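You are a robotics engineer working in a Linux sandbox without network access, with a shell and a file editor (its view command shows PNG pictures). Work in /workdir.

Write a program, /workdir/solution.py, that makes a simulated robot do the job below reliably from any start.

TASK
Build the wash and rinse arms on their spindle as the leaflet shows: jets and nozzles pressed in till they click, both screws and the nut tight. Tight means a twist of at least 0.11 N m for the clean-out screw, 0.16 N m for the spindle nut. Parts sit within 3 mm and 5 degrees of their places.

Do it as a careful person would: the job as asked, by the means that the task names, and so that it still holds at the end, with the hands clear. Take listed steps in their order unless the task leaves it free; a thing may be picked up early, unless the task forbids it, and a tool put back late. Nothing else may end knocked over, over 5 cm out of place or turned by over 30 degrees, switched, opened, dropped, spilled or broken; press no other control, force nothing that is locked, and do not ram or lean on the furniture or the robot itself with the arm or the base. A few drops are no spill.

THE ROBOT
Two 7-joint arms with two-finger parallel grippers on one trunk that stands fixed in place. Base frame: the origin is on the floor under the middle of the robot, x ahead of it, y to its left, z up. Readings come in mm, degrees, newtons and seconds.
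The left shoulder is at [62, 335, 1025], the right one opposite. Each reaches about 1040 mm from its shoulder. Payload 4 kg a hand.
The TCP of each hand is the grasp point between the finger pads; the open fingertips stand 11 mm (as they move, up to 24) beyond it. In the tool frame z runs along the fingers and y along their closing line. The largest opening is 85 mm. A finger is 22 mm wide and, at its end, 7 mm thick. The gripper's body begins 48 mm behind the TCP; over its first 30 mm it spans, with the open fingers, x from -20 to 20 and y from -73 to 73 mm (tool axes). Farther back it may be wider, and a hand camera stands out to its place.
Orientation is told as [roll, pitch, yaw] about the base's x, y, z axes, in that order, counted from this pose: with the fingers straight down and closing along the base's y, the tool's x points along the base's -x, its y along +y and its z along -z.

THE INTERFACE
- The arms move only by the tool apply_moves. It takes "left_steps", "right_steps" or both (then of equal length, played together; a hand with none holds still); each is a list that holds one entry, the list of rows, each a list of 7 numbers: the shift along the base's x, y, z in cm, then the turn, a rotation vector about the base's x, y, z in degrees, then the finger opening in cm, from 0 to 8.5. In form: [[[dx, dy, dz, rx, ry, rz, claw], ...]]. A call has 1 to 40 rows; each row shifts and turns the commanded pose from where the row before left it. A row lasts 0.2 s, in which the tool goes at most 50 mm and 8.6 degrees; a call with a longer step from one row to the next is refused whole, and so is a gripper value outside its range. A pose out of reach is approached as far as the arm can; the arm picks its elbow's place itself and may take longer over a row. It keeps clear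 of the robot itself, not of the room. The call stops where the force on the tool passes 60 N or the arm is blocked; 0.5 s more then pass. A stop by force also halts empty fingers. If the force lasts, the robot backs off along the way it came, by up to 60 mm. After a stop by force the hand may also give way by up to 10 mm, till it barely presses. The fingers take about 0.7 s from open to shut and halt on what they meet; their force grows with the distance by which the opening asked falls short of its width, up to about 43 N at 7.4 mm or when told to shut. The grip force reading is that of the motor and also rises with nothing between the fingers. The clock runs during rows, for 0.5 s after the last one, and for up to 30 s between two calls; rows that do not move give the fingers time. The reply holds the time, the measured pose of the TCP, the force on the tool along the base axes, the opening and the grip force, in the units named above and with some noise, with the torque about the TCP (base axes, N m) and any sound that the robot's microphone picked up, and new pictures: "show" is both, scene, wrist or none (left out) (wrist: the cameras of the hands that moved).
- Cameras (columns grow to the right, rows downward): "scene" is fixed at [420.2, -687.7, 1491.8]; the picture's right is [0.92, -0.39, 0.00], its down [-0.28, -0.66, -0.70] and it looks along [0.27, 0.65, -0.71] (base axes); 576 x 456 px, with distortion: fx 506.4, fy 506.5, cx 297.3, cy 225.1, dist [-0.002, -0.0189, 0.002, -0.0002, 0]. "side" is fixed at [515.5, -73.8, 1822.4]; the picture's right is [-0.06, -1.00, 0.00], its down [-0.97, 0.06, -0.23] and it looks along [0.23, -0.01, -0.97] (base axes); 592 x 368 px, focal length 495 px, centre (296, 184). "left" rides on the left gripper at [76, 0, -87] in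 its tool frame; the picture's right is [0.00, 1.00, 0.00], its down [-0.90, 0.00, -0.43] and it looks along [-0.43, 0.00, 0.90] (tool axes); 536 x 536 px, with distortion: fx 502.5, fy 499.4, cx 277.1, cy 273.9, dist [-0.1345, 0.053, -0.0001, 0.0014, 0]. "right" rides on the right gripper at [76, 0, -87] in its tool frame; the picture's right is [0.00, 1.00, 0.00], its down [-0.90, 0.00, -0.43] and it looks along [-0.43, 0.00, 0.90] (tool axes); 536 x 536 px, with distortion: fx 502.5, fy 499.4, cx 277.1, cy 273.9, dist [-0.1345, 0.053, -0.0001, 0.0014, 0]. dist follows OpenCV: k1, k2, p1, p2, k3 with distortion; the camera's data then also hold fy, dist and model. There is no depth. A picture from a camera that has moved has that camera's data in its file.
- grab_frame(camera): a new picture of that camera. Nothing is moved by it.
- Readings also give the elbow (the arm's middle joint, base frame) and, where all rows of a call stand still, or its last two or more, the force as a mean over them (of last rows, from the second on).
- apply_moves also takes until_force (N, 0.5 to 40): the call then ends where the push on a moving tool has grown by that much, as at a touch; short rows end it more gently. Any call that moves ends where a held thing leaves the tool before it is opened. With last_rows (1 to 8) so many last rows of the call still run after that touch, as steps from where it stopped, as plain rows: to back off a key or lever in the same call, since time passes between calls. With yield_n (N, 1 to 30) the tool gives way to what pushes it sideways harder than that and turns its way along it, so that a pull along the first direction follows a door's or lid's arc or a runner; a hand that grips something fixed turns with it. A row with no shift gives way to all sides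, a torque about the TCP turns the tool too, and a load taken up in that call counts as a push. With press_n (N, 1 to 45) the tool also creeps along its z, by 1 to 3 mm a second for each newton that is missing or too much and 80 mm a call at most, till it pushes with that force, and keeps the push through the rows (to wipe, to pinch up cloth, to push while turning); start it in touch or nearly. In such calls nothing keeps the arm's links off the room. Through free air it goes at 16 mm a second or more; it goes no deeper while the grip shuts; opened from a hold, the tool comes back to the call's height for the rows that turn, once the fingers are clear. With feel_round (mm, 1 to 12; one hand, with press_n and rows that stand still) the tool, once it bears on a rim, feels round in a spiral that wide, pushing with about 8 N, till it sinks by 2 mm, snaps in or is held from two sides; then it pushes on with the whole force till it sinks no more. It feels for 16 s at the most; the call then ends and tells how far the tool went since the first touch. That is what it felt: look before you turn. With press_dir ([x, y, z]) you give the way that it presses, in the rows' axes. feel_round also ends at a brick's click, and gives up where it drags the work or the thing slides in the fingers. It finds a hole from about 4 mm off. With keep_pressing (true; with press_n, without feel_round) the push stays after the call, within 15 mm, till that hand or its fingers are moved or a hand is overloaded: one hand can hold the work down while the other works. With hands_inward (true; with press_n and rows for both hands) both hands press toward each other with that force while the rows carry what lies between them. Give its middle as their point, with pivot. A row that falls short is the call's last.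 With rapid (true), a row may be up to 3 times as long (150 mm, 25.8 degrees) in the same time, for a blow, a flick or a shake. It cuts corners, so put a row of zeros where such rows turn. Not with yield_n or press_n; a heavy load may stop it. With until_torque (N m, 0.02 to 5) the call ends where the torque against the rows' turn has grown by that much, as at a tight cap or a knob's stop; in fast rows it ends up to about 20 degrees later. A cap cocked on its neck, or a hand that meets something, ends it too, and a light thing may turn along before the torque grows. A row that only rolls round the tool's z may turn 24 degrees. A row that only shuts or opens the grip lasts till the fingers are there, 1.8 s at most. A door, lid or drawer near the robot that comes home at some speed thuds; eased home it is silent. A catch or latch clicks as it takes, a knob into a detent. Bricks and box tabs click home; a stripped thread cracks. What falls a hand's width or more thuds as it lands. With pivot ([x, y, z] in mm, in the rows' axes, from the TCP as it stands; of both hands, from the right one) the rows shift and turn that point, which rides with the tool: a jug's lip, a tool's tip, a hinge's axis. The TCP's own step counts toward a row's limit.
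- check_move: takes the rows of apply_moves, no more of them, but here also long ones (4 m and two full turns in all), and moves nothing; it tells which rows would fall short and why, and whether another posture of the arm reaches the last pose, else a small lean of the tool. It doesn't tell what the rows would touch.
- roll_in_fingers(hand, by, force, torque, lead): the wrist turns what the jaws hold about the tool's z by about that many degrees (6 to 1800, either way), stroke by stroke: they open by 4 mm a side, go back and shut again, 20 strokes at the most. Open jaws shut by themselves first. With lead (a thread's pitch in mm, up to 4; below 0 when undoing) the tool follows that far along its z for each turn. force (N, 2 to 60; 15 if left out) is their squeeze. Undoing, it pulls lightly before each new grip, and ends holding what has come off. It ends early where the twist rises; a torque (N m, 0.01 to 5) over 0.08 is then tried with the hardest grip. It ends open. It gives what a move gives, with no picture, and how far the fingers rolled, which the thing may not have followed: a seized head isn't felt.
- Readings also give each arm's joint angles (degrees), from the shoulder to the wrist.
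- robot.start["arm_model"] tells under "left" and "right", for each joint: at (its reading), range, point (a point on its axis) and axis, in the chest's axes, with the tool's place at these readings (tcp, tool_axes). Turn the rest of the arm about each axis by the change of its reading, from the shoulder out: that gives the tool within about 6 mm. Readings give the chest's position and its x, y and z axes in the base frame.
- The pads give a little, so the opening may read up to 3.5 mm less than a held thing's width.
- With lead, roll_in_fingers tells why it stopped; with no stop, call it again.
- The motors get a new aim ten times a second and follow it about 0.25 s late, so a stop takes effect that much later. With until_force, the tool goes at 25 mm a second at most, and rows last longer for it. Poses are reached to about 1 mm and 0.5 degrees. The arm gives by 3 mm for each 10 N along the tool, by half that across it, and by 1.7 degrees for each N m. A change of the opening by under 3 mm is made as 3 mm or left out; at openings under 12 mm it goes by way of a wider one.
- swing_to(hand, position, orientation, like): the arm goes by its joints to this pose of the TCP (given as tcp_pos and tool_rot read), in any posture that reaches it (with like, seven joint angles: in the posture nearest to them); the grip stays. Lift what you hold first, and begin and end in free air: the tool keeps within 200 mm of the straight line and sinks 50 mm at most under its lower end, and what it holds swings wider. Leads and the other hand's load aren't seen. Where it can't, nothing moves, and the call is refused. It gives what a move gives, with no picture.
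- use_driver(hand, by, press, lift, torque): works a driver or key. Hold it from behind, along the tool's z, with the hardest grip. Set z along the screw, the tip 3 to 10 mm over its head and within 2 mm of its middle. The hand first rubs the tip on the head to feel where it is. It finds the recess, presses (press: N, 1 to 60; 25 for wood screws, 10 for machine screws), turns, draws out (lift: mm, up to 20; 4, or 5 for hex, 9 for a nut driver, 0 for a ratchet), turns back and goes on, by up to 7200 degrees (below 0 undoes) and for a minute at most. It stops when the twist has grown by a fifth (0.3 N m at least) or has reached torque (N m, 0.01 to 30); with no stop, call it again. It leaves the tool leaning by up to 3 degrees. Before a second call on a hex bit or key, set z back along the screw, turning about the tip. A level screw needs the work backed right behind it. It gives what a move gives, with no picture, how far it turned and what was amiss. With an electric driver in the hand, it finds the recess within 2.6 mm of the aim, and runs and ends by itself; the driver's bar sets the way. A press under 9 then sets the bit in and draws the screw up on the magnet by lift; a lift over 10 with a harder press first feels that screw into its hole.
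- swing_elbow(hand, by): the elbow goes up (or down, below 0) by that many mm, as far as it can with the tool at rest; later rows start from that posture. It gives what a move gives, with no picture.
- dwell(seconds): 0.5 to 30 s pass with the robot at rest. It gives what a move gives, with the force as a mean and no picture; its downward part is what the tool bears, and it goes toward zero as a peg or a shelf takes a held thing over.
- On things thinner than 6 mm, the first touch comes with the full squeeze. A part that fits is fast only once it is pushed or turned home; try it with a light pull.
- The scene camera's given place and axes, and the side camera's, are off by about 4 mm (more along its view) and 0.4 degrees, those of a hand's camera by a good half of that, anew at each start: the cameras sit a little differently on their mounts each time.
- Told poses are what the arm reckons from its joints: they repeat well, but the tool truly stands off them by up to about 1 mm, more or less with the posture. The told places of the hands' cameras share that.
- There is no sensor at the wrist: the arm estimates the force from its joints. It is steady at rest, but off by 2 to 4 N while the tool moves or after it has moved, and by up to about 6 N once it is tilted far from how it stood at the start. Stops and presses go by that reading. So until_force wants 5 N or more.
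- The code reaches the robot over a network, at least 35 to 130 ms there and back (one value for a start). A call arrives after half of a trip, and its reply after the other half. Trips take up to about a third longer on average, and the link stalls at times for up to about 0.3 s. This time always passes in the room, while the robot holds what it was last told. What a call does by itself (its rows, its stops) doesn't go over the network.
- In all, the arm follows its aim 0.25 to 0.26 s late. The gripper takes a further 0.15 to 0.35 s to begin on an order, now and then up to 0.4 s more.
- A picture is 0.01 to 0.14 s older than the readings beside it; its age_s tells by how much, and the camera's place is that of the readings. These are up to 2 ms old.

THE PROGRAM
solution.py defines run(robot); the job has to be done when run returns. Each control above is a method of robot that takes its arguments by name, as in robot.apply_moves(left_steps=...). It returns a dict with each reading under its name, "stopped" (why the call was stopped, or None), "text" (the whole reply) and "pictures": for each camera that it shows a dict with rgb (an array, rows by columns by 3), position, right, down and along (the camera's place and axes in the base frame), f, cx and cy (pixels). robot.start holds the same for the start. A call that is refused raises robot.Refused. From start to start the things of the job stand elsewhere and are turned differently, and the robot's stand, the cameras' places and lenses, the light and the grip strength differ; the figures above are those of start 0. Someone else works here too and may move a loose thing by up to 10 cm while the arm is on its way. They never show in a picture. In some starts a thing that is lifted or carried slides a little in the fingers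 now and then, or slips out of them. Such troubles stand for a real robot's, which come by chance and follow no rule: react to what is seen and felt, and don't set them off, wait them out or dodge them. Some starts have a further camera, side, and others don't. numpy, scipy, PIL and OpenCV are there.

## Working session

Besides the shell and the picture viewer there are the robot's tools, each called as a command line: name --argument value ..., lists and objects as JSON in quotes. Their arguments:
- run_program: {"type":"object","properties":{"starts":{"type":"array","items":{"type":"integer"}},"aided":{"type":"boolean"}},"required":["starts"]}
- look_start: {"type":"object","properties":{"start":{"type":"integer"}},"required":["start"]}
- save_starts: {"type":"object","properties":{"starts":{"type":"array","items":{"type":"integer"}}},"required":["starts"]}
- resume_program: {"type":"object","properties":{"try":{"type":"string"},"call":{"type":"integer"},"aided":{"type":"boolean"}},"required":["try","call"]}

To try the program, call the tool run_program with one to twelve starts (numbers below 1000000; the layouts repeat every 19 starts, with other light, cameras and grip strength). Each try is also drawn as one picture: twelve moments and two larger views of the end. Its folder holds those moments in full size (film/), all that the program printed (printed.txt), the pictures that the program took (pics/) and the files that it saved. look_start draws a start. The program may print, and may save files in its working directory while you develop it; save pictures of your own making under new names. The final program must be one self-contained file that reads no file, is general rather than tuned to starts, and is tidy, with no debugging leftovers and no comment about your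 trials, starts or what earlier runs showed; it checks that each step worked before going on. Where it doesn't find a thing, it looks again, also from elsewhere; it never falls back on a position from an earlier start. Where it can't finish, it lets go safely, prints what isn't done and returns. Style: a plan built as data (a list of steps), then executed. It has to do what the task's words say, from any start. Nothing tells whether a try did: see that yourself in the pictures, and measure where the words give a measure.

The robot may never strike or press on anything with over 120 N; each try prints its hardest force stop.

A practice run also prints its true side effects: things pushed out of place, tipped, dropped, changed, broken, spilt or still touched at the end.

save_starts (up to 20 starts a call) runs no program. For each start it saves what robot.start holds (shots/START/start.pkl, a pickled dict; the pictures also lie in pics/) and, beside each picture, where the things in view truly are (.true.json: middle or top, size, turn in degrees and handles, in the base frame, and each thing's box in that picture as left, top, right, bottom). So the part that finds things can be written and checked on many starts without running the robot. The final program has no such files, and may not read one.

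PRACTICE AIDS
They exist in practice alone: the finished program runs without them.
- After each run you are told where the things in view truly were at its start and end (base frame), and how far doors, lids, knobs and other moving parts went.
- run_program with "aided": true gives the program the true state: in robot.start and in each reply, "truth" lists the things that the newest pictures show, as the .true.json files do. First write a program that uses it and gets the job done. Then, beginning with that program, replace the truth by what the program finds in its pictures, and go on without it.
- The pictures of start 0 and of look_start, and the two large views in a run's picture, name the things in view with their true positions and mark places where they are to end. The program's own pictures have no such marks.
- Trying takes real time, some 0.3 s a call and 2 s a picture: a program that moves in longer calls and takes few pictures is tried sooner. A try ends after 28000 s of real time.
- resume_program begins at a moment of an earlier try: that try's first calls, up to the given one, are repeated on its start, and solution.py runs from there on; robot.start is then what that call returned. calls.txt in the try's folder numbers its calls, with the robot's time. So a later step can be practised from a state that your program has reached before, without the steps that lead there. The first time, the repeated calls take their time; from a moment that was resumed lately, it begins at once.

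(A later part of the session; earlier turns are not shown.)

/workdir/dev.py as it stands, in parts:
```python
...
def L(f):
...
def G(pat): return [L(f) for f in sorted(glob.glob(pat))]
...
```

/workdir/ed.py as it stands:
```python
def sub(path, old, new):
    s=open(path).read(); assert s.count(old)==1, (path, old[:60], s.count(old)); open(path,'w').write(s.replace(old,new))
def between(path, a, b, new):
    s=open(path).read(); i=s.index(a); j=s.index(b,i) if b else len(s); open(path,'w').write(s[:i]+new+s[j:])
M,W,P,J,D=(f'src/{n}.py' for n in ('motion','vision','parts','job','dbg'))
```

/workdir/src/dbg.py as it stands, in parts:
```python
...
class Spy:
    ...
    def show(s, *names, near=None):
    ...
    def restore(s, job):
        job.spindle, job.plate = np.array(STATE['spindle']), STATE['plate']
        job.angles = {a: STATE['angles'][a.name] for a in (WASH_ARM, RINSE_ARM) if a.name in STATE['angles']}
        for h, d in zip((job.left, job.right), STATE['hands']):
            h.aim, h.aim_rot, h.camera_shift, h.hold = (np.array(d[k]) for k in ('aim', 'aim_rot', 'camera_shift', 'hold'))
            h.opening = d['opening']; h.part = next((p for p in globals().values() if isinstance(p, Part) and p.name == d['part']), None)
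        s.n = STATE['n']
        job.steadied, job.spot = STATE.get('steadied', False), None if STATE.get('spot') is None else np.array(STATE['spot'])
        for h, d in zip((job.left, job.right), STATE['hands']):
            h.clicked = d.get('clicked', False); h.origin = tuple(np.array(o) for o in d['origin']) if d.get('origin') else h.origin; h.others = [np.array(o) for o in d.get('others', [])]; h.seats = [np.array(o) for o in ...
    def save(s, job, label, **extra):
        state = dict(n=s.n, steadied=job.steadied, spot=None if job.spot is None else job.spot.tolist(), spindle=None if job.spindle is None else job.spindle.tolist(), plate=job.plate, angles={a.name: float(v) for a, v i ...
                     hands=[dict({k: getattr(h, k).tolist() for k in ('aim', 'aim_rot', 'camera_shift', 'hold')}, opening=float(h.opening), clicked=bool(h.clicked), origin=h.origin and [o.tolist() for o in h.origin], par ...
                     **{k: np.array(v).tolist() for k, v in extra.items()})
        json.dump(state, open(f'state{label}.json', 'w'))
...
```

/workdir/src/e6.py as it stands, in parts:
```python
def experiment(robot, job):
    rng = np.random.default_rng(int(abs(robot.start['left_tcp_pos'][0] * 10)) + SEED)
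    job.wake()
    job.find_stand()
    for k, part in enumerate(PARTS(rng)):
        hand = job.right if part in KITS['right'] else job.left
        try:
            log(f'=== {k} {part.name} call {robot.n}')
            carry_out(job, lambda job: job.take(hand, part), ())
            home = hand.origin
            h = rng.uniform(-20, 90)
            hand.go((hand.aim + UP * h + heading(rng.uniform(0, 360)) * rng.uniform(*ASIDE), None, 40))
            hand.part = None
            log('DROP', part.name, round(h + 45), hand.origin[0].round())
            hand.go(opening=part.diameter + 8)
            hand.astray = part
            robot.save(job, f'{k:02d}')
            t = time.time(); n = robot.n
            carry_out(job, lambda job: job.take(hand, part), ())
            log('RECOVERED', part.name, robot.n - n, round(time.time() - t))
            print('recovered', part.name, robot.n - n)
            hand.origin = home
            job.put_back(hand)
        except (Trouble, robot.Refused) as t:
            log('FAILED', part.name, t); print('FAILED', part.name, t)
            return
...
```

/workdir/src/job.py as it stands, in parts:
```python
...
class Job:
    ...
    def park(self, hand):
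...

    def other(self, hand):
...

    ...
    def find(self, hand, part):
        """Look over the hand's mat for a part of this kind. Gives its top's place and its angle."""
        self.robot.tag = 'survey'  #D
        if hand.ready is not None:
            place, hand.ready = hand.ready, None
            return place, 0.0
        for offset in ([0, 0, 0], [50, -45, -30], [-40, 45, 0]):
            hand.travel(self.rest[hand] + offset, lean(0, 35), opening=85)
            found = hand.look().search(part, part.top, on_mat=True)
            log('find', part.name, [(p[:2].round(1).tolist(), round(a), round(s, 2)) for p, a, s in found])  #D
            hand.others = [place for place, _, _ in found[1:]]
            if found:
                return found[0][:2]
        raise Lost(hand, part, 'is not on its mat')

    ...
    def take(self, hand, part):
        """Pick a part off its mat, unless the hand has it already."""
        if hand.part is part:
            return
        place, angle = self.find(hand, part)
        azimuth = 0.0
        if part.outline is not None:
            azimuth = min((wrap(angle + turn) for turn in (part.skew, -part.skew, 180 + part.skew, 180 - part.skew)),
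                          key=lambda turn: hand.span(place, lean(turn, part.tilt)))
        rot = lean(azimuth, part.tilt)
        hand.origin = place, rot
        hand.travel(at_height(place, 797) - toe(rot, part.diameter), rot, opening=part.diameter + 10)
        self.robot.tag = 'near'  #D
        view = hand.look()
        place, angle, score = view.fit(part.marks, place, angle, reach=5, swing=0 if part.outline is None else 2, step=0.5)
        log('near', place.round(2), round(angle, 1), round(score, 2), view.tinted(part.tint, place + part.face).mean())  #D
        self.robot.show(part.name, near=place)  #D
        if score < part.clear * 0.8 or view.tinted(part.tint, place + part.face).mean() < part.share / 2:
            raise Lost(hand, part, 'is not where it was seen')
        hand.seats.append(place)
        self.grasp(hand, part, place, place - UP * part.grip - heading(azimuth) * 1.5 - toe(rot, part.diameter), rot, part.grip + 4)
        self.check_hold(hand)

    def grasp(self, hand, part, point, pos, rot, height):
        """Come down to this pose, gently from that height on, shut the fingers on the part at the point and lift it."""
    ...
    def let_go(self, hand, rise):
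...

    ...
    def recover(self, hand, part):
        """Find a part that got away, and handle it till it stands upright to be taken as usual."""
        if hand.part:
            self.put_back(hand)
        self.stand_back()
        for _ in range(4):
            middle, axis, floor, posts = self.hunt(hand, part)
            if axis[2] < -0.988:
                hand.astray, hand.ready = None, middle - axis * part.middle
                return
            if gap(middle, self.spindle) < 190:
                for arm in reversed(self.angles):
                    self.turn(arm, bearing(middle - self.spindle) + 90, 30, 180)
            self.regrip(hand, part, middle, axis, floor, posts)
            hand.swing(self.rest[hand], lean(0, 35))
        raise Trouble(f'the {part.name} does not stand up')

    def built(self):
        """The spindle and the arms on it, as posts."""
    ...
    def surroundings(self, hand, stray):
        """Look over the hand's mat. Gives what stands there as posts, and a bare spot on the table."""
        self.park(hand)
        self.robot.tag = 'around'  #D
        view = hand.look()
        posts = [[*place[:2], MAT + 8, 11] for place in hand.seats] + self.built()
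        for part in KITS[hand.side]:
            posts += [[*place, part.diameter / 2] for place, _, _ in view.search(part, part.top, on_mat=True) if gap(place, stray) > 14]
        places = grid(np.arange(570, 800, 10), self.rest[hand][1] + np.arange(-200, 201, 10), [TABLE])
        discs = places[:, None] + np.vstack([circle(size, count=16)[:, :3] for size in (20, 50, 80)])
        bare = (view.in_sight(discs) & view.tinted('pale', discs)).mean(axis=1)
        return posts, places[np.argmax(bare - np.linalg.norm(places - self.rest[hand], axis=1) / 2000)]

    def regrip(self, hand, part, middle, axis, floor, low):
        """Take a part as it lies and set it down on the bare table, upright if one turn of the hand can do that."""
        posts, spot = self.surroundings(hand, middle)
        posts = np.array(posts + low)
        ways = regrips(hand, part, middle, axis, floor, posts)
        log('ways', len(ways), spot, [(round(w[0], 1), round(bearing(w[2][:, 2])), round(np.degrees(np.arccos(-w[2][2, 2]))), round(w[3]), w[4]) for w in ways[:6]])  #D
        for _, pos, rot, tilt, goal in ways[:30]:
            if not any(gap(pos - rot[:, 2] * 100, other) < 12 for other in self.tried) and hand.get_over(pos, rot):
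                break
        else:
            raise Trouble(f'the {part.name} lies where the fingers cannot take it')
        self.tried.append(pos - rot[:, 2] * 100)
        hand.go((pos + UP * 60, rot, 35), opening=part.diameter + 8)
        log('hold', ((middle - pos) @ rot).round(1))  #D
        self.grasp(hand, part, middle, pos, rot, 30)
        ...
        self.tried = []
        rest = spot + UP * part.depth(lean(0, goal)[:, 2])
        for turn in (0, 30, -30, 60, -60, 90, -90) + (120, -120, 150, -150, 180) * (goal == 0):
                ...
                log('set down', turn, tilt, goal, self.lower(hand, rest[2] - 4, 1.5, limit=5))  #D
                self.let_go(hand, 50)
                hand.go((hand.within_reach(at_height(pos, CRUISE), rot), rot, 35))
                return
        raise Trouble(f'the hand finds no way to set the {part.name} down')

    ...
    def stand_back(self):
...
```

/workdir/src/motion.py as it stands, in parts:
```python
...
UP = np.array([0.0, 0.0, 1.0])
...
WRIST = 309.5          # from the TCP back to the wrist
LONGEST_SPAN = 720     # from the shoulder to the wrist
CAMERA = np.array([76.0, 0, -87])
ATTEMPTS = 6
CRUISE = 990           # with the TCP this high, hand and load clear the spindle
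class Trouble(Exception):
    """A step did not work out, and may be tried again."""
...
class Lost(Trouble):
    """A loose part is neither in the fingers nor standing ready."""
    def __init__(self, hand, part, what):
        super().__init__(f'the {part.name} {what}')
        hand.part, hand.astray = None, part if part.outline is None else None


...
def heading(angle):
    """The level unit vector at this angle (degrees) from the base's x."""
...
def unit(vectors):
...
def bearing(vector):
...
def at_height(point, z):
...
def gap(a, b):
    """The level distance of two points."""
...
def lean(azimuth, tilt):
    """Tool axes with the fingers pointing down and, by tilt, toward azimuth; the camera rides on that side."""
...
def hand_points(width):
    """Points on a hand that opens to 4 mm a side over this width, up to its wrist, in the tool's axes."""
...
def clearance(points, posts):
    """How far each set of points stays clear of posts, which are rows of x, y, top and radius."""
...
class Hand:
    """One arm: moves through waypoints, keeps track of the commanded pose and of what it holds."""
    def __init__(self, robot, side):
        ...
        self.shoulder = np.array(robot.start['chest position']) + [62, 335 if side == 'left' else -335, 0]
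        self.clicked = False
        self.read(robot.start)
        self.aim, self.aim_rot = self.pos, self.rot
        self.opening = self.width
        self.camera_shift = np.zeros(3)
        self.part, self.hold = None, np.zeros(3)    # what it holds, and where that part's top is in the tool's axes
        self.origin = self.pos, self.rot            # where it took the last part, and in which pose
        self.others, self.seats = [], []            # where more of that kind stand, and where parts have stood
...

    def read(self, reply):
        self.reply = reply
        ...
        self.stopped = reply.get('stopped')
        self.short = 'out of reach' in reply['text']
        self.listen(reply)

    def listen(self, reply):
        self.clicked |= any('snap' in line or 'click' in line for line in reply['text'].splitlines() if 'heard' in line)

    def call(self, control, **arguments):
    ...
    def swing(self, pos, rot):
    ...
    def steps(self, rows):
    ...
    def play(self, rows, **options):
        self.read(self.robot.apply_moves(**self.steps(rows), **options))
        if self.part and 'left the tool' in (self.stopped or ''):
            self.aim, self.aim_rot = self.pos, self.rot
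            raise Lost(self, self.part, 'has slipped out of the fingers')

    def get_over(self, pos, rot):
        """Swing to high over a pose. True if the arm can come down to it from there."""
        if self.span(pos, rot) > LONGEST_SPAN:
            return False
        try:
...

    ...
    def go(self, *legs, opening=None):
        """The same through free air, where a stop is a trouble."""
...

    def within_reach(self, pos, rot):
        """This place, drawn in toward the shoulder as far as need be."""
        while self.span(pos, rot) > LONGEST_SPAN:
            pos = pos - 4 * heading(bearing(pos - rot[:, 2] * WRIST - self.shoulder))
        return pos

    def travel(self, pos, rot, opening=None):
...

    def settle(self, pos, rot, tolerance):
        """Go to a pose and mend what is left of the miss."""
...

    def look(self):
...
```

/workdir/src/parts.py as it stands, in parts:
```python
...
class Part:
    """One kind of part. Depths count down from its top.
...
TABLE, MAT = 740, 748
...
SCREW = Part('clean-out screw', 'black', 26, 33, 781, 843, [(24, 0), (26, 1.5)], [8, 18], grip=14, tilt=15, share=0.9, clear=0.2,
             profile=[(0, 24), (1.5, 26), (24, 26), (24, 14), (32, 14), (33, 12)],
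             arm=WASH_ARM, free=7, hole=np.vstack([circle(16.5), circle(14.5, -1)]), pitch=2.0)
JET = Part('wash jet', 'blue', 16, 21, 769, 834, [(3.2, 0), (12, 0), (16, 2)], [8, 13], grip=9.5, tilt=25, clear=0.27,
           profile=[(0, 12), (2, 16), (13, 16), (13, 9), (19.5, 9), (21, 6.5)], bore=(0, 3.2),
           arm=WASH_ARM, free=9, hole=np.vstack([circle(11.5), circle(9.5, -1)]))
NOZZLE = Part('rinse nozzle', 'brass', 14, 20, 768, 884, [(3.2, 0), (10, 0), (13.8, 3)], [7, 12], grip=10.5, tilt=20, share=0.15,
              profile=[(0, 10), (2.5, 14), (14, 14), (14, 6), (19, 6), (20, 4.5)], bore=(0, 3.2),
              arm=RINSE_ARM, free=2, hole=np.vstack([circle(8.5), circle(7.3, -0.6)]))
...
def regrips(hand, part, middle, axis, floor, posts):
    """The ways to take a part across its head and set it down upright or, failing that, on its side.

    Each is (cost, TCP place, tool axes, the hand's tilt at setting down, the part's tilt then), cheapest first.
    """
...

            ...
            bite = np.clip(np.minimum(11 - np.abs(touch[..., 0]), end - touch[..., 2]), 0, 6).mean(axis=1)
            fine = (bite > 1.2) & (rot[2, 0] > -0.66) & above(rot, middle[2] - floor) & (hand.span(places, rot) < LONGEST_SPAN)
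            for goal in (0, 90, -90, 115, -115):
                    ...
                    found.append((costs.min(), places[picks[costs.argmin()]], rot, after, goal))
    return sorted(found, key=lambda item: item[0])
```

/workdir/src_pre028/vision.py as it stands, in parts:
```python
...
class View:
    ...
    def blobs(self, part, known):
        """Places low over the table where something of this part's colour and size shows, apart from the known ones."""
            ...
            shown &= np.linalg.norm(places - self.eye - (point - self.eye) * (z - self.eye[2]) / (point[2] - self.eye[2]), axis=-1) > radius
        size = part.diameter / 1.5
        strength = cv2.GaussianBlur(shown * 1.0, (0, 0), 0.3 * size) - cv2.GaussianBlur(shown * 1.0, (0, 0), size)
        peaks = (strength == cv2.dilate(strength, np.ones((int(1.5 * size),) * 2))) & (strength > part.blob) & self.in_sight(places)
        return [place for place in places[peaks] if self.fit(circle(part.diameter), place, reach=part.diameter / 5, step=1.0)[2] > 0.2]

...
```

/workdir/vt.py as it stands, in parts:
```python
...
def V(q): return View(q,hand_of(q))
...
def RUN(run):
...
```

View /workdir/v/m.png

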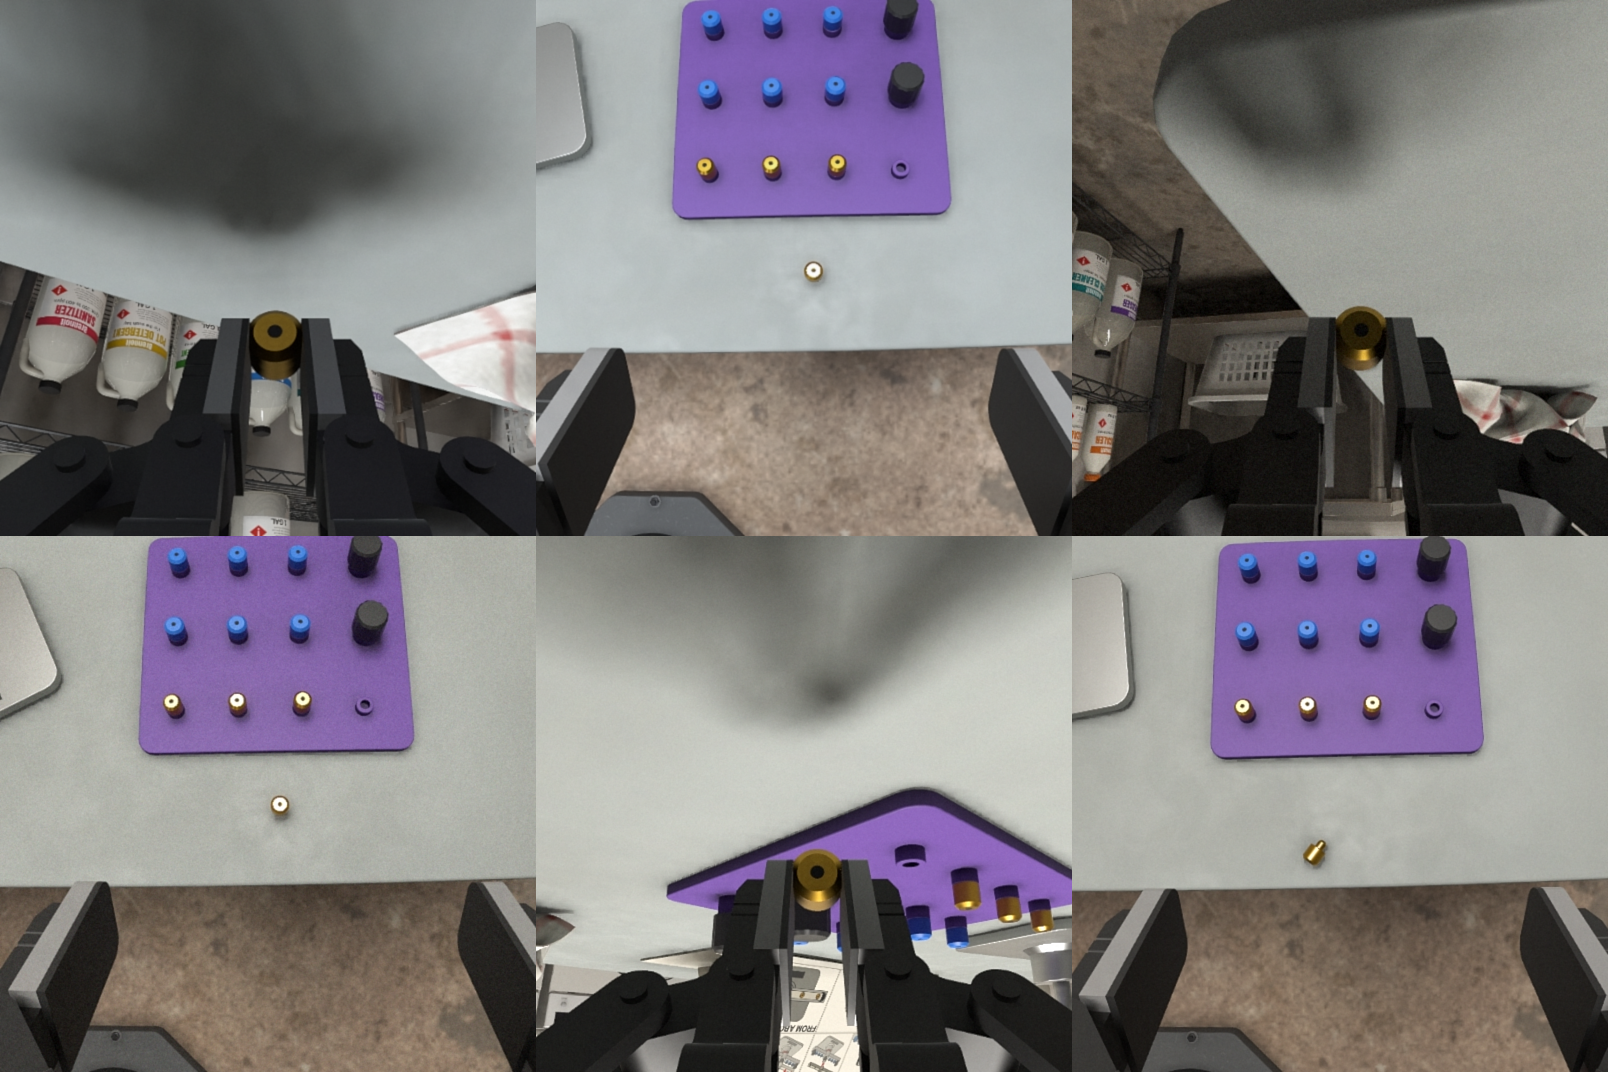

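```bash
cd /workdir && python - <<'E'
from ed import *
sub(W,'''        size = part.diameter / 1.5
        strength = cv2.GaussianBlur(shown * 1.0, (0, 0), 0.3 * size) - cv2.GaussianBlur(shown * 1.0, (0, 0), size)
''','''        size = part.diameter / 1.5
        shown = cv2.morphologyEx(shown * 1.0, cv2.MORPH_CLOSE, cv2.getStructuringElement(cv2.MORPH_ELLIPSE, (7, 7)))   # over glints
        strength = cv2.GaussianBlur(shown, (0, 0), 0.3 * size) - cv2.GaussianBlur(shown, (0, 0), size)
''')
sub(M,'''LONGEST_SPAN = 720     # from the shoulder to the wrist
''','''SHORTEST_SPAN, LONGEST_SPAN = 280, 720     # from the shoulder to the wrist
''')
sub(M,'''        """This place, drawn in toward the shoulder as far as need be."""
        while self.span(pos, rot) > LONGEST_SPAN:
            pos = pos - 4 * heading(bearing(pos - rot[:, 2] * WRIST - self.shoulder))
        return pos
''','''        """This place, shifted toward the shoulder or away from it as far as need be."""
        while not self.reaches(pos, rot):
            pos = pos + 4 * np.sign(500 - self.span(pos, rot)) * heading(bearing(pos - rot[:, 2] * WRIST - self.shoulder))
        return pos
''')
sub(M,'''    def within_reach(''','''    def reaches(self, pos, rot):
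        return (self.span(pos, rot) > SHORTEST_SPAN) & (self.span(pos, rot) < LONGEST_SPAN)

    def within_reach(''')
sub(M,"        if self.span(pos, rot) > LONGEST_SPAN:\n            return False","        if not self.reaches(pos, rot):\n            return False")
sub(P,"(hand.span(places, rot) < LONGEST_SPAN)","hand.reaches(places, rot)")
sub(M,'''        hand.part, hand.astray = None, part if part.outline is None else None
''','''        hand.part = None
        if part.outline is None and not hand.astray:
            hand.astray = part
''')
sub(M,'''        self.short = 'out of reach' in reply['text']
        self.listen(reply)
''','''        self.short = 'out of reach' in reply['text']
        self.listen(reply)
        if self.part and 'left the tool' in (self.stopped or ''):
            self.aim, self.aim_rot = self.pos, self.rot
            raise Lost(self, self.part, 'has slipped out of the fingers')
''')
sub(M,'''        self.read(self.robot.apply_moves(**self.steps(rows), **options))
        if self.part and 'left the tool' in (self.stopped or ''):
            self.aim, self.aim_rot = self.pos, self.rot
            raise Lost(self, self.part, 'has slipped out of the fingers')
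''','''        self.read(self.robot.apply_moves(**self.steps(rows), **options))
''')
sub(M,'''        self.clicked = False
        self.read(robot.start)
''','''        self.clicked = False
        self.part, self.hold = None, np.zeros(3)    # what it holds, and where that part's top is in the tool's axes
        self.read(robot.start)
''')
sub(M,'''        self.camera_shift = np.zeros(3)
        self.part, self.hold = None, np.zeros(3)    # what it holds, and where that part's top is in the tool's axes
''','''        self.camera_shift = np.zeros(3)
''')
sub(M,'''    def settle(self''','''    def rise(self):
        if self.aim[2] < CRUISE - 5:
            self.go((self.aim + UP * min(50, CRUISE - self.aim[2]), None, 25), (self.within_reach(at_height(self.aim, CRUISE), self.aim_rot), None, 35))

    def settle(self''')
sub(J,'''        hand.seats.append(place)
''','''        if place[2] == part.top:
            hand.seats.append([*place[:2], MAT + 8, min(part.diameter / 2, 11)])
''')
sub(J,"posts = [[*place[:2], MAT + 8, 11] for place in hand.seats] + self.built()","posts = hand.seats + self.built()")
sub(J,'''        self.stand_back()
        for _ in range(4):
            middle,''','''        for _ in range(4):
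            hand.rise()
            hand.swing(self.rest[hand], lean(0, 35))
            self.park(self.other(hand))
            middle,''')
sub(J,'''            self.regrip(hand, part, middle, axis, floor, posts)
            hand.swing(self.rest[hand], lean(0, 35))
''','''            self.regrip(hand, part, middle, axis, floor, posts)
''')
between(J,'        ways = regrips(hand, part, middle, axis, floor, posts)','''        rest = spot + UP''','''        shapes = [(part, middle, axis, 0)]
        if abs(axis[2]) < 0.1:      # a lying part can be taken end to end as well, like a disc on its edge
            disc = Part(part.name, part.tint, part.height, 4, 0, 0, [(part.height, 0)], [0])
            shapes.append((disc, middle + axis * (part.height / 2 - part.middle), np.cross(UP, axis), 4))
        ways = sorted(((cost + extra, shape, point, *way) for shape, point, direction, extra in shapes
                       for cost, *way in regrips(hand, shape, point, direction, floor, posts)), key=lambda way: way[0])
        log('ways', len(ways), spot, [(round(w[0], 1), w[1].diameter, round(bearing(w[4][:, 2])), round(np.degrees(np.arccos(-w[4][2, 2])) * np.sign(w[4][2, 0])), round(w[5]), w[6]) for w in ways[:5]])  #D
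        for _, part, middle, pos, rot, tilt, goal in ways[:60]:
            if not any(gap(pos - rot[:, 2] * 100, other) < 12 for other in self.tried) and hand.get_over(pos, rot):
                break
        else:
            self.tried = []
            raise Trouble(f'the {part.name} lies where the fingers cannot take it')
        self.tried.append(pos - rot[:, 2] * 100)
        hand.go((pos + UP * 60, rot, 35), opening=part.diameter + 8)
        log('hold', ((middle - pos) @ rot).round(1))  #D
        self.grasp(hand, part, middle, pos, rot, 30)
        self.robot.tag = 'regrip'; hand.look(); self.robot.show(part.name, near=middle)  #D
        self.tried = []
        hand.rise()
''')
sub(J,'''                self.let_go(hand, 50)
                hand.go((hand.within_reach(at_height(pos, CRUISE), rot), rot, 35))
                return
''','''                return self.let_go(hand, 30)
''')
sub(P,"    return sorted(found, key=lambda item: item[0])","    return found")
sub(P,"the part's tilt then), cheapest first.","the part's tilt then).")
sub(D,"h.seats = [np.array(o) for o in d.get('seats', [])]","h.seats = [o for o in d.get('seats', []) if len(o) == 4]; h.astray = next((p for p in globals().values() if isinstance(p, Part) and p.name == d.get('astray')), None)")
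sub(D,"seats=[o.tolist() for o in h.seats])","seats=np.array(h.seats).tolist(), astray=h.astray and h.astray.name)")
E
cat > x.py <<'E'
from vt import *
import time
def log(*a): pass
for n,f,part,oth in ((214,'p144',NOZZLE,1),(215,'p150',NOZZLE,1),(216,'p140',NOZZLE,1)):
    run=RUN(f'runs/029_start{n}'); v=V(L(f'{run}/{f}_r_hunt.pkl'))
    print(n,[p.round().tolist() for p in v.blobs(part,[])])
for n in range(200,208):
    run=RUN(f'runs/025_start{n}'); q=G(f'{run}/p*_r_hunt.pkl')[0]; v=V(q)
    print(n,[len(v.blobs(part,[])) for part in (NOZZLE,JET,SCREW)], [p[:2].round().tolist() for p in v.blobs(NOZZLE,[])])
class H: 
    shoulder=np.array([62,-335,1025.])
    span=Hand.span; reaches=Hand.reaches
part=JET; middle=np.array([720.1,-280.7,756]); axis=unit(np.array([-.96,.28,0])); posts=np.array([[724,-264,769,8],[724,-315,756,8],[660,-265,768,7],[720,-100,908,30.]])
disc = Part(part.name, part.tint, part.height, 4, 0, 0, [(part.height, 0)], [0])
pt=middle + axis * (part.height / 2 - part.middle)
for w in sorted(regrips(H(),disc,pt,np.cross(UP,axis),748,posts),key=lambda w:w[0])[:5]: print(round(w[0],1), round(bearing(w[2][:, 2])), round(np.degrees(np.arccos(-w[2][2, 2]))*np.sign(w[2][2,0])), round(w[3]), w[4], ((pt-w[1])@w[2]).round(1), clearance(w[1]+hand_points(21)@w[2].T,posts))
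E
python x.py
```

```text
214 [[512.0, -472.0, 753.0], [512.0, -421.0, 753.0], [665.0, -366.0, 753.0], [579.0, -346.0, 753.0], [665.0, -315.0, 753.0], [665.0, -262.0, 753.0], [429.0, -228.0, 753.0], [510.0, -214.0, 753.0], [428.0, -201.0, 753.0]]
215 [[513.0, -476.0, 753.0], [664.0, -364.0, 753.0], [580.0, -344.0, 753.0], [663.0, -313.0, 753.0], [666.0, -260.0, 753.0], [513.0, -224.0, 753.0]]
216 [[513.0, -471.0, 753.0], [663.0, -363.0, 753.0], [547.0, -318.0, 753.0], [663.0, -314.0, 753.0], [664.0, -261.0, 753.0], [511.0, -222.0, 753.0], [427.0, -210.0, 753.0]]
200 [5, 6, 5] [[936.0, -562.0], [695.0, -445.0], [660.0, -367.0], [660.0, -316.0], [660.0, -265.0]]
201 [5, 6, 7] [[936.0, -558.0], [735.0, -542.0], [639.0, -408.0], [660.0, -315.0], [660.0, -263.0]]
202 [5, 6, 3] [[935.0, -557.0], [658.0, -416.0], [659.0, -365.0], [658.0, -314.0], [659.0, -262.0]]
203 [5, 6, 2] [[934.0, -556.0], [633.0, -431.0], [681.0, -337.0], [660.0, -311.0], [660.0, -262.0]]
204 [6, 6, 5] [[940.0, -561.0], [953.0, -492.0], [664.0, -385.0], [661.0, -367.0], [664.0, -316.0], [667.0, -265.0]]
205 [4, 6, 3] [[533.0, -431.0], [660.0, -365.0], [659.0, -314.0], [660.0, -263.0]]
206 [4, 6, 3] [[702.0, -416.0], [660.0, -365.0], [660.0, -314.0], [660.0, -261.0]]
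207 [5, 6, 6] [[935.0, -557.0], [671.0, -439.0], [659.0, -367.0], [659.0, -314.0], [659.0, -263.0]]
11.7 74 5 5 -90 [ 4.   0.  18.6] 5.571650690134849
11.9 -106 -5 -5 -90 [ 1.5 -0.  18.1] 3.347646777639188
12.0 -106 10 10 90 [-2.5 -0.  18.6] 3.1651430789719726
12.0 -106 15 15 90 [-4.  -0.  18.6] 3.2990540449338877
12.0 89 5 5 -90 [ 1.  -0.  18.6] 3.550998400482152
```

```bash
cd /workdir && ls && wc -l src/*.py && cat build.py
```

```text
build.py
dev.py
ed.py
geo.py
lg.py
lib0.py
lib1.py
mont.py
pics
rect.py
runs
shots
solution.py
src
src_024
src_pre028
start0
summ.py
t1.py
t10.py
t2.py
t20.py
t21.py
t3.py
t4.py
t5.py
t6.py
t7.py
t8.py
t9.py
v
vt.py
x.py
y.py
   58 src/dbg.py
   21 src/e1.py
   41 src/e2.py
   25 src/e3.py
   14 src/e4.py
   23 src/e5.py
   29 src/e6.py
  717 src/job.py
  249 src/motion.py
  108 src/motion_v0.py
  153 src/parts.py
  129 src/stray0.py
   35 src/t11.py
   21 src/t12.py
  217 src/vision.py
 1840 total
"""python build.py dev [first last [run]] | final"""
import sys,json,re
src=lambda n: open(f'src/{n}.py').read()
body=src('motion')+src('vision')+src('parts')
if sys.argv[1]=='dev':
    first,last=(int(a) for a in sys.argv[2:4]) if len(sys.argv)>2 else (0,99)
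    state=json.load(open(f'runs/{sys.argv[4]}/state{first:02d}.json')) if len(sys.argv)>4 else None
    text=body+f'FIRST, LAST, STATE = {first}, {last}, {state!r}\n'+src('dbg')+src('job')
    if state: print('resume at call',state['n'])
elif sys.argv[1]=='exp':
    state=json.load(open(f'runs/{sys.argv[3]}/state{sys.argv[4]}.json')) if len(sys.argv)>3 else None
    text=body+f'FIRST, LAST, STATE = 0, 99, {state!r}\n'+src('dbg')+src('job')+'\n'+src(sys.argv[2])+'''

def run(robot):
    robot = Spy(robot); job = Job(robot); STATE and robot.restore(job); experiment(robot, job)
'''
    if state: print('resume at call',state['n'])
else:
    text=''.join(l for l in (body+src('job')).splitlines(True) if not l.rstrip().endswith('#D'))
compile(text,'solution.py','exec'); open('solution.py','w').write(text)
```

```bash
cd /workdir && cat src/motion.py
```

```text
import contextlib

import cv2
import numpy as np
from scipy.spatial.transform import Rotation

UP = np.array([0.0, 0.0, 1.0])
FINGERS_DOWN = np.diag([-1.0, 1.0, -1.0])
EASY_POSTURE = [0, 30, 0, 90, 0, 30, 0]
WRIST = 309.5          # from the TCP back to the wrist
SHORTEST_SPAN, LONGEST_SPAN = 280, 720     # from the shoulder to the wrist
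CAMERA = np.array([76.0, 0, -87])
ATTEMPTS = 6
CRUISE = 990           # with the TCP this high, hand and load clear the spindle


class Trouble(Exception):
    """A step did not work out, and may be tried again."""


class Moved(Trouble):
    """The stand, or something on it, is not where it was last seen."""


class Lost(Trouble):
    """A loose part is neither in the fingers nor standing ready."""

    def __init__(self, hand, part, what):
        super().__init__(f'the {part.name} {what}')
        hand.part = None
        if part.outline is None and not hand.astray:
            hand.astray = part


class Failure(Exception):
    """A step did not work out, and another attempt would not help."""


# ---------------------------------------------------------------- geometry

def heading(angle):
    """The level unit vector at this angle (degrees) from the base's x."""
    return np.array([np.cos(np.radians(angle)), np.sin(np.radians(angle)), 0.0])


def unit(vectors):
    return vectors / np.maximum(np.linalg.norm(vectors, axis=-1, keepdims=True), 1e-9)


def grid(xs, ys, zs=(0.0,)):
    return np.stack(np.meshgrid(xs, ys, zs), axis=-1).reshape(-1, 3)


def bearing(vector):
    return float(np.degrees(np.arctan2(vector[1], vector[0])))


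def wrap(angle, period=360.0):
    return (angle + period / 2) % period - period / 2


def at_height(point, z):
    return np.array([point[0], point[1], z], float)


def gap(a, b):
    """The level distance of two points."""
    return float(np.hypot(a[0] - b[0], a[1] - b[1]))


def lean(azimuth, tilt):
    """Tool axes with the fingers pointing down and, by tilt, toward azimuth; the camera rides on that side."""
    sin, cos = np.sin(np.radians(tilt)), np.cos(np.radians(tilt))
    x = heading(azimuth) * cos + UP * sin
    z = heading(azimuth) * sin - UP * cos
    return np.column_stack([x, np.cross(z, x), z])


def finger_end(width):
    """How far the fingertips stand beyond the TCP at this opening."""
    return float(np.interp(width, [0, 15, 24, 30, 44, 60, 72, 85], [24.3, 24.7, 24.5, 24.0, 22.4, 19.1, 15.8, 11.1]))


def toe(rot, width):
    """From the TCP to the lowest place between the fingertips, in the base's axes."""
    return rot @ np.array([-11.0 if rot[2, 0] > 0.05 else 0.0, 0.0, finger_end(width)])


def hand_points(width):
    """Points on a hand that opens to 4 mm a side over this width, up to its wrist, in the tool's axes."""
    end = finger_end(width)
    fingers = [grid([-half, 0, half], np.outer([-1, 1], [width / 2 + 1, width / 2 + 4 + thick]).ravel(), [end - back])
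               for back, half, thick in ((0, 10, 7), (1.5, 11, 7), (10, 11, 8), (22, 11, 10), (35, 14, 17), (50, 18, 30))]
    return np.vstack([*fingers, grid([-20, 20], [-60, -30, 0, 30, 60], [-48, -78]), grid([-42, 0, 42], [-42, 0, 42], [-100, -150, -210]),
                      grid([-60, 0, 60], [-60, 0, 60], [-260, -310, -360]), CAMERA + grid([-24, 24], [-24, 0, 24], [-24, 12])])


def clearance(points, posts):
    """How far each set of points stays clear of posts, which are rows of x, y, top and radius."""
    aside = np.linalg.norm(points[..., None, :2] - posts[:, :2], axis=-1) - posts[:, 3]
    return np.maximum(aside, points[..., None, 2] - posts[:, 2]).min(axis=(-2, -1))


# ---------------------------------------------------------------- the hands

class Hand:
    """One arm: moves through waypoints, keeps track of the commanded pose and of what it holds."""

    def __init__(self, robot, side):
        self.robot, self.side = robot, side
        self.shoulder = np.array(robot.start['chest position']) + [62, 335 if side == 'left' else -335, 0]
        self.clicked = False
        self.part, self.hold = None, np.zeros(3)    # what it holds, and where that part's top is in the tool's axes
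        self.read(robot.start)
        self.aim, self.aim_rot = self.pos, self.rot
        self.opening = self.width
        self.camera_shift = np.zeros(3)
        self.origin = self.pos, self.rot            # where it took the last part, and in which pose
        self.others, self.seats = [], []            # where more of that kind stand, and where parts have stood
        self.astray, self.ready = None, None        # a part that got away, and its top's place once it stands again

    def read(self, reply):
        self.reply = reply
        self.pos = np.array(reply[self.side + '_tcp_pos'], float)
        turn = Rotation.from_euler('xyz', reply[self.side + '_tool_rot'], degrees=True)
        self.rot = turn.as_matrix() @ FINGERS_DOWN
        self.force = np.array(reply[self.side + '_ft_force'], float)
        self.width = reply[self.side + '_grip_width']
        self.stopped = reply.get('stopped')
        self.short = 'out of reach' in reply['text']
        self.listen(reply)
        if self.part and 'left the tool' in (self.stopped or ''):
            self.aim, self.aim_rot = self.pos, self.rot
            raise Lost(self, self.part, 'has slipped out of the fingers')

    def listen(self, reply):
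        self.clicked |= any('snap' in line or 'click' in line for line in reply['text'].splitlines() if 'heard' in line)

    def call(self, control, **arguments):
        """Use one of the robot's own routines; it leaves the commanded pose where the tool is."""
        self.read(getattr(self.robot, control)(hand=self.side, **arguments))
        self.aim, self.aim_rot = self.pos, self.rot

    def swing(self, pos, rot):
        angles = Rotation.from_matrix(rot @ FINGERS_DOWN).as_euler('xyz', degrees=True)
        self.call('swing_to', position=pos.tolist(), orientation=angles.tolist(), like=EASY_POSTURE)

    def steps(self, rows):
        claw = float(np.clip(self.opening, 0, 85)) / 10
        return {self.side + '_steps': [[[*(float(v) / 10 for v in row[:3]), *(float(v) for v in row[3:]), claw] for row in rows]]}

    def play(self, rows, **options):
        self.read(self.robot.apply_moves(**self.steps(rows), **options))

    def get_over(self, pos, rot):
        """Swing to high over a pose. True if the arm can come down to it from there."""
        if not self.reaches(pos, rot):
            return False
        try:
            self.swing(self.within_reach(at_height(pos, CRUISE), rot), rot)
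        except self.robot.Refused as refusal:
            log('REFUSED', refusal)  #D
            return False
        text = self.robot.check_move(**self.steps([[*(pos + UP * 60 - self.aim), 0, 0, 0], [0, 0, -60, 0, 0, 0]]))['text']
        log('CHECK', self.reply[self.side + '_joint angles'], text[:300].replace('\n', '|'))  #D
        return 'every row is in reach' in text

    def move(self, *legs, opening=None, **options):
        """Go through legs of (TCP place, tool axes or None, mm a row). True if it came to the end."""
        if opening is not None:
            self.opening = opening
        rows, pos, rot = [], self.aim, self.aim_rot
        for goal, goal_rot, step in legs:
            goal_rot = rot if goal_rot is None else goal_rot
            shift, turn = goal - pos, Rotation.from_matrix(goal_rot @ rot.T).as_rotvec(degrees=True)
            count = int(max(1, np.ceil(np.linalg.norm(shift) / step), np.ceil(np.linalg.norm(turn) / 8.4)))
            rows += [np.concatenate([shift, turn]) / count] * count
            pos, rot = goal, goal_rot
        rows = rows or [np.zeros(6)]
        while rows:
            batch, rows = rows[:40], rows[40:]
            self.play(batch, **options)
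            if self.stopped or self.short:
                self.aim, self.aim_rot = self.pos, self.rot
                return False
        miss = self.pos - pos
        twist = Rotation.from_matrix(self.rot @ rot.T).as_rotvec()
        trust = 0.3 if np.linalg.norm(miss) < 2.5 else 1.0
        if np.abs(self.force).max() > 7:
            trust = 0.0
        self.aim, self.aim_rot = pos + trust * miss, Rotation.from_rotvec(trust * twist).as_matrix() @ rot
        return True

    def go(self, *legs, opening=None):
        """The same through free air, where a stop is a trouble."""
        if not self.move(*legs, opening=opening):
            raise Trouble(f'the {self.side} hand did not get through ({self.stopped or "out of reach"})')

    def span(self, pos, rot):
        """The distance from the shoulder to the wrist in this pose."""
        return np.linalg.norm(pos - rot[:, 2] * WRIST - self.shoulder, axis=-1)

    def reaches(self, pos, rot):
        return (self.span(pos, rot) > SHORTEST_SPAN) & (self.span(pos, rot) < LONGEST_SPAN)

    def within_reach(self, pos, rot):
        """This place, shifted toward the shoulder or away from it as far as need be."""
        while not self.reaches(pos, rot):
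            pos = pos + 4 * np.sign(500 - self.span(pos, rot)) * heading(bearing(pos - rot[:, 2] * WRIST - self.shoulder))
        return pos

    def travel(self, pos, rot, opening=None):
        """Go up, across above everything on the table, and down."""
        if opening not in (None, self.opening) and self.aim[2] < 830:
            self.go((at_height(self.aim, 850), None, 25))
        legs = []
        if gap(self.aim, pos) > 60:
            if self.aim[2] < CRUISE:
                legs.append((self.within_reach(at_height(self.aim, CRUISE), self.aim_rot), None, 40))
            legs.append((self.within_reach(at_height(pos, max(pos[2], CRUISE)), rot), rot, 45))
        self.go(*legs, (pos, rot, 35), opening=opening)

    def rise(self):
        if self.aim[2] < CRUISE - 5:
            self.go((self.aim + UP * min(50, CRUISE - self.aim[2]), None, 25), (self.within_reach(at_height(self.aim, CRUISE), self.aim_rot), None, 35))

    def settle(self, pos, rot, tolerance):
        """Go to a pose and mend what is left of the miss."""
        self.go((pos, rot, 6))
        for _ in range(3):
            if gap(self.pos, pos) <= tolerance:
                break
            self.aim = self.aim + 0.5 * (self.pos - self.aim)
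            self.go((pos, rot, 6))

    def look(self):
        reply = self.robot.grab_frame(camera=self.side)
        self.listen(reply)
        return View(reply['pictures'][self.side], self)

    def held_top(self):
        """Where the middle of the held part's top is."""
        return self.pos + self.rot @ self.hold

    def carrying(self, top, rot=None):
        """The TCP's place that has the held part's top there."""
        return top - (self.aim_rot if rot is None else rot) @ self.hold
```

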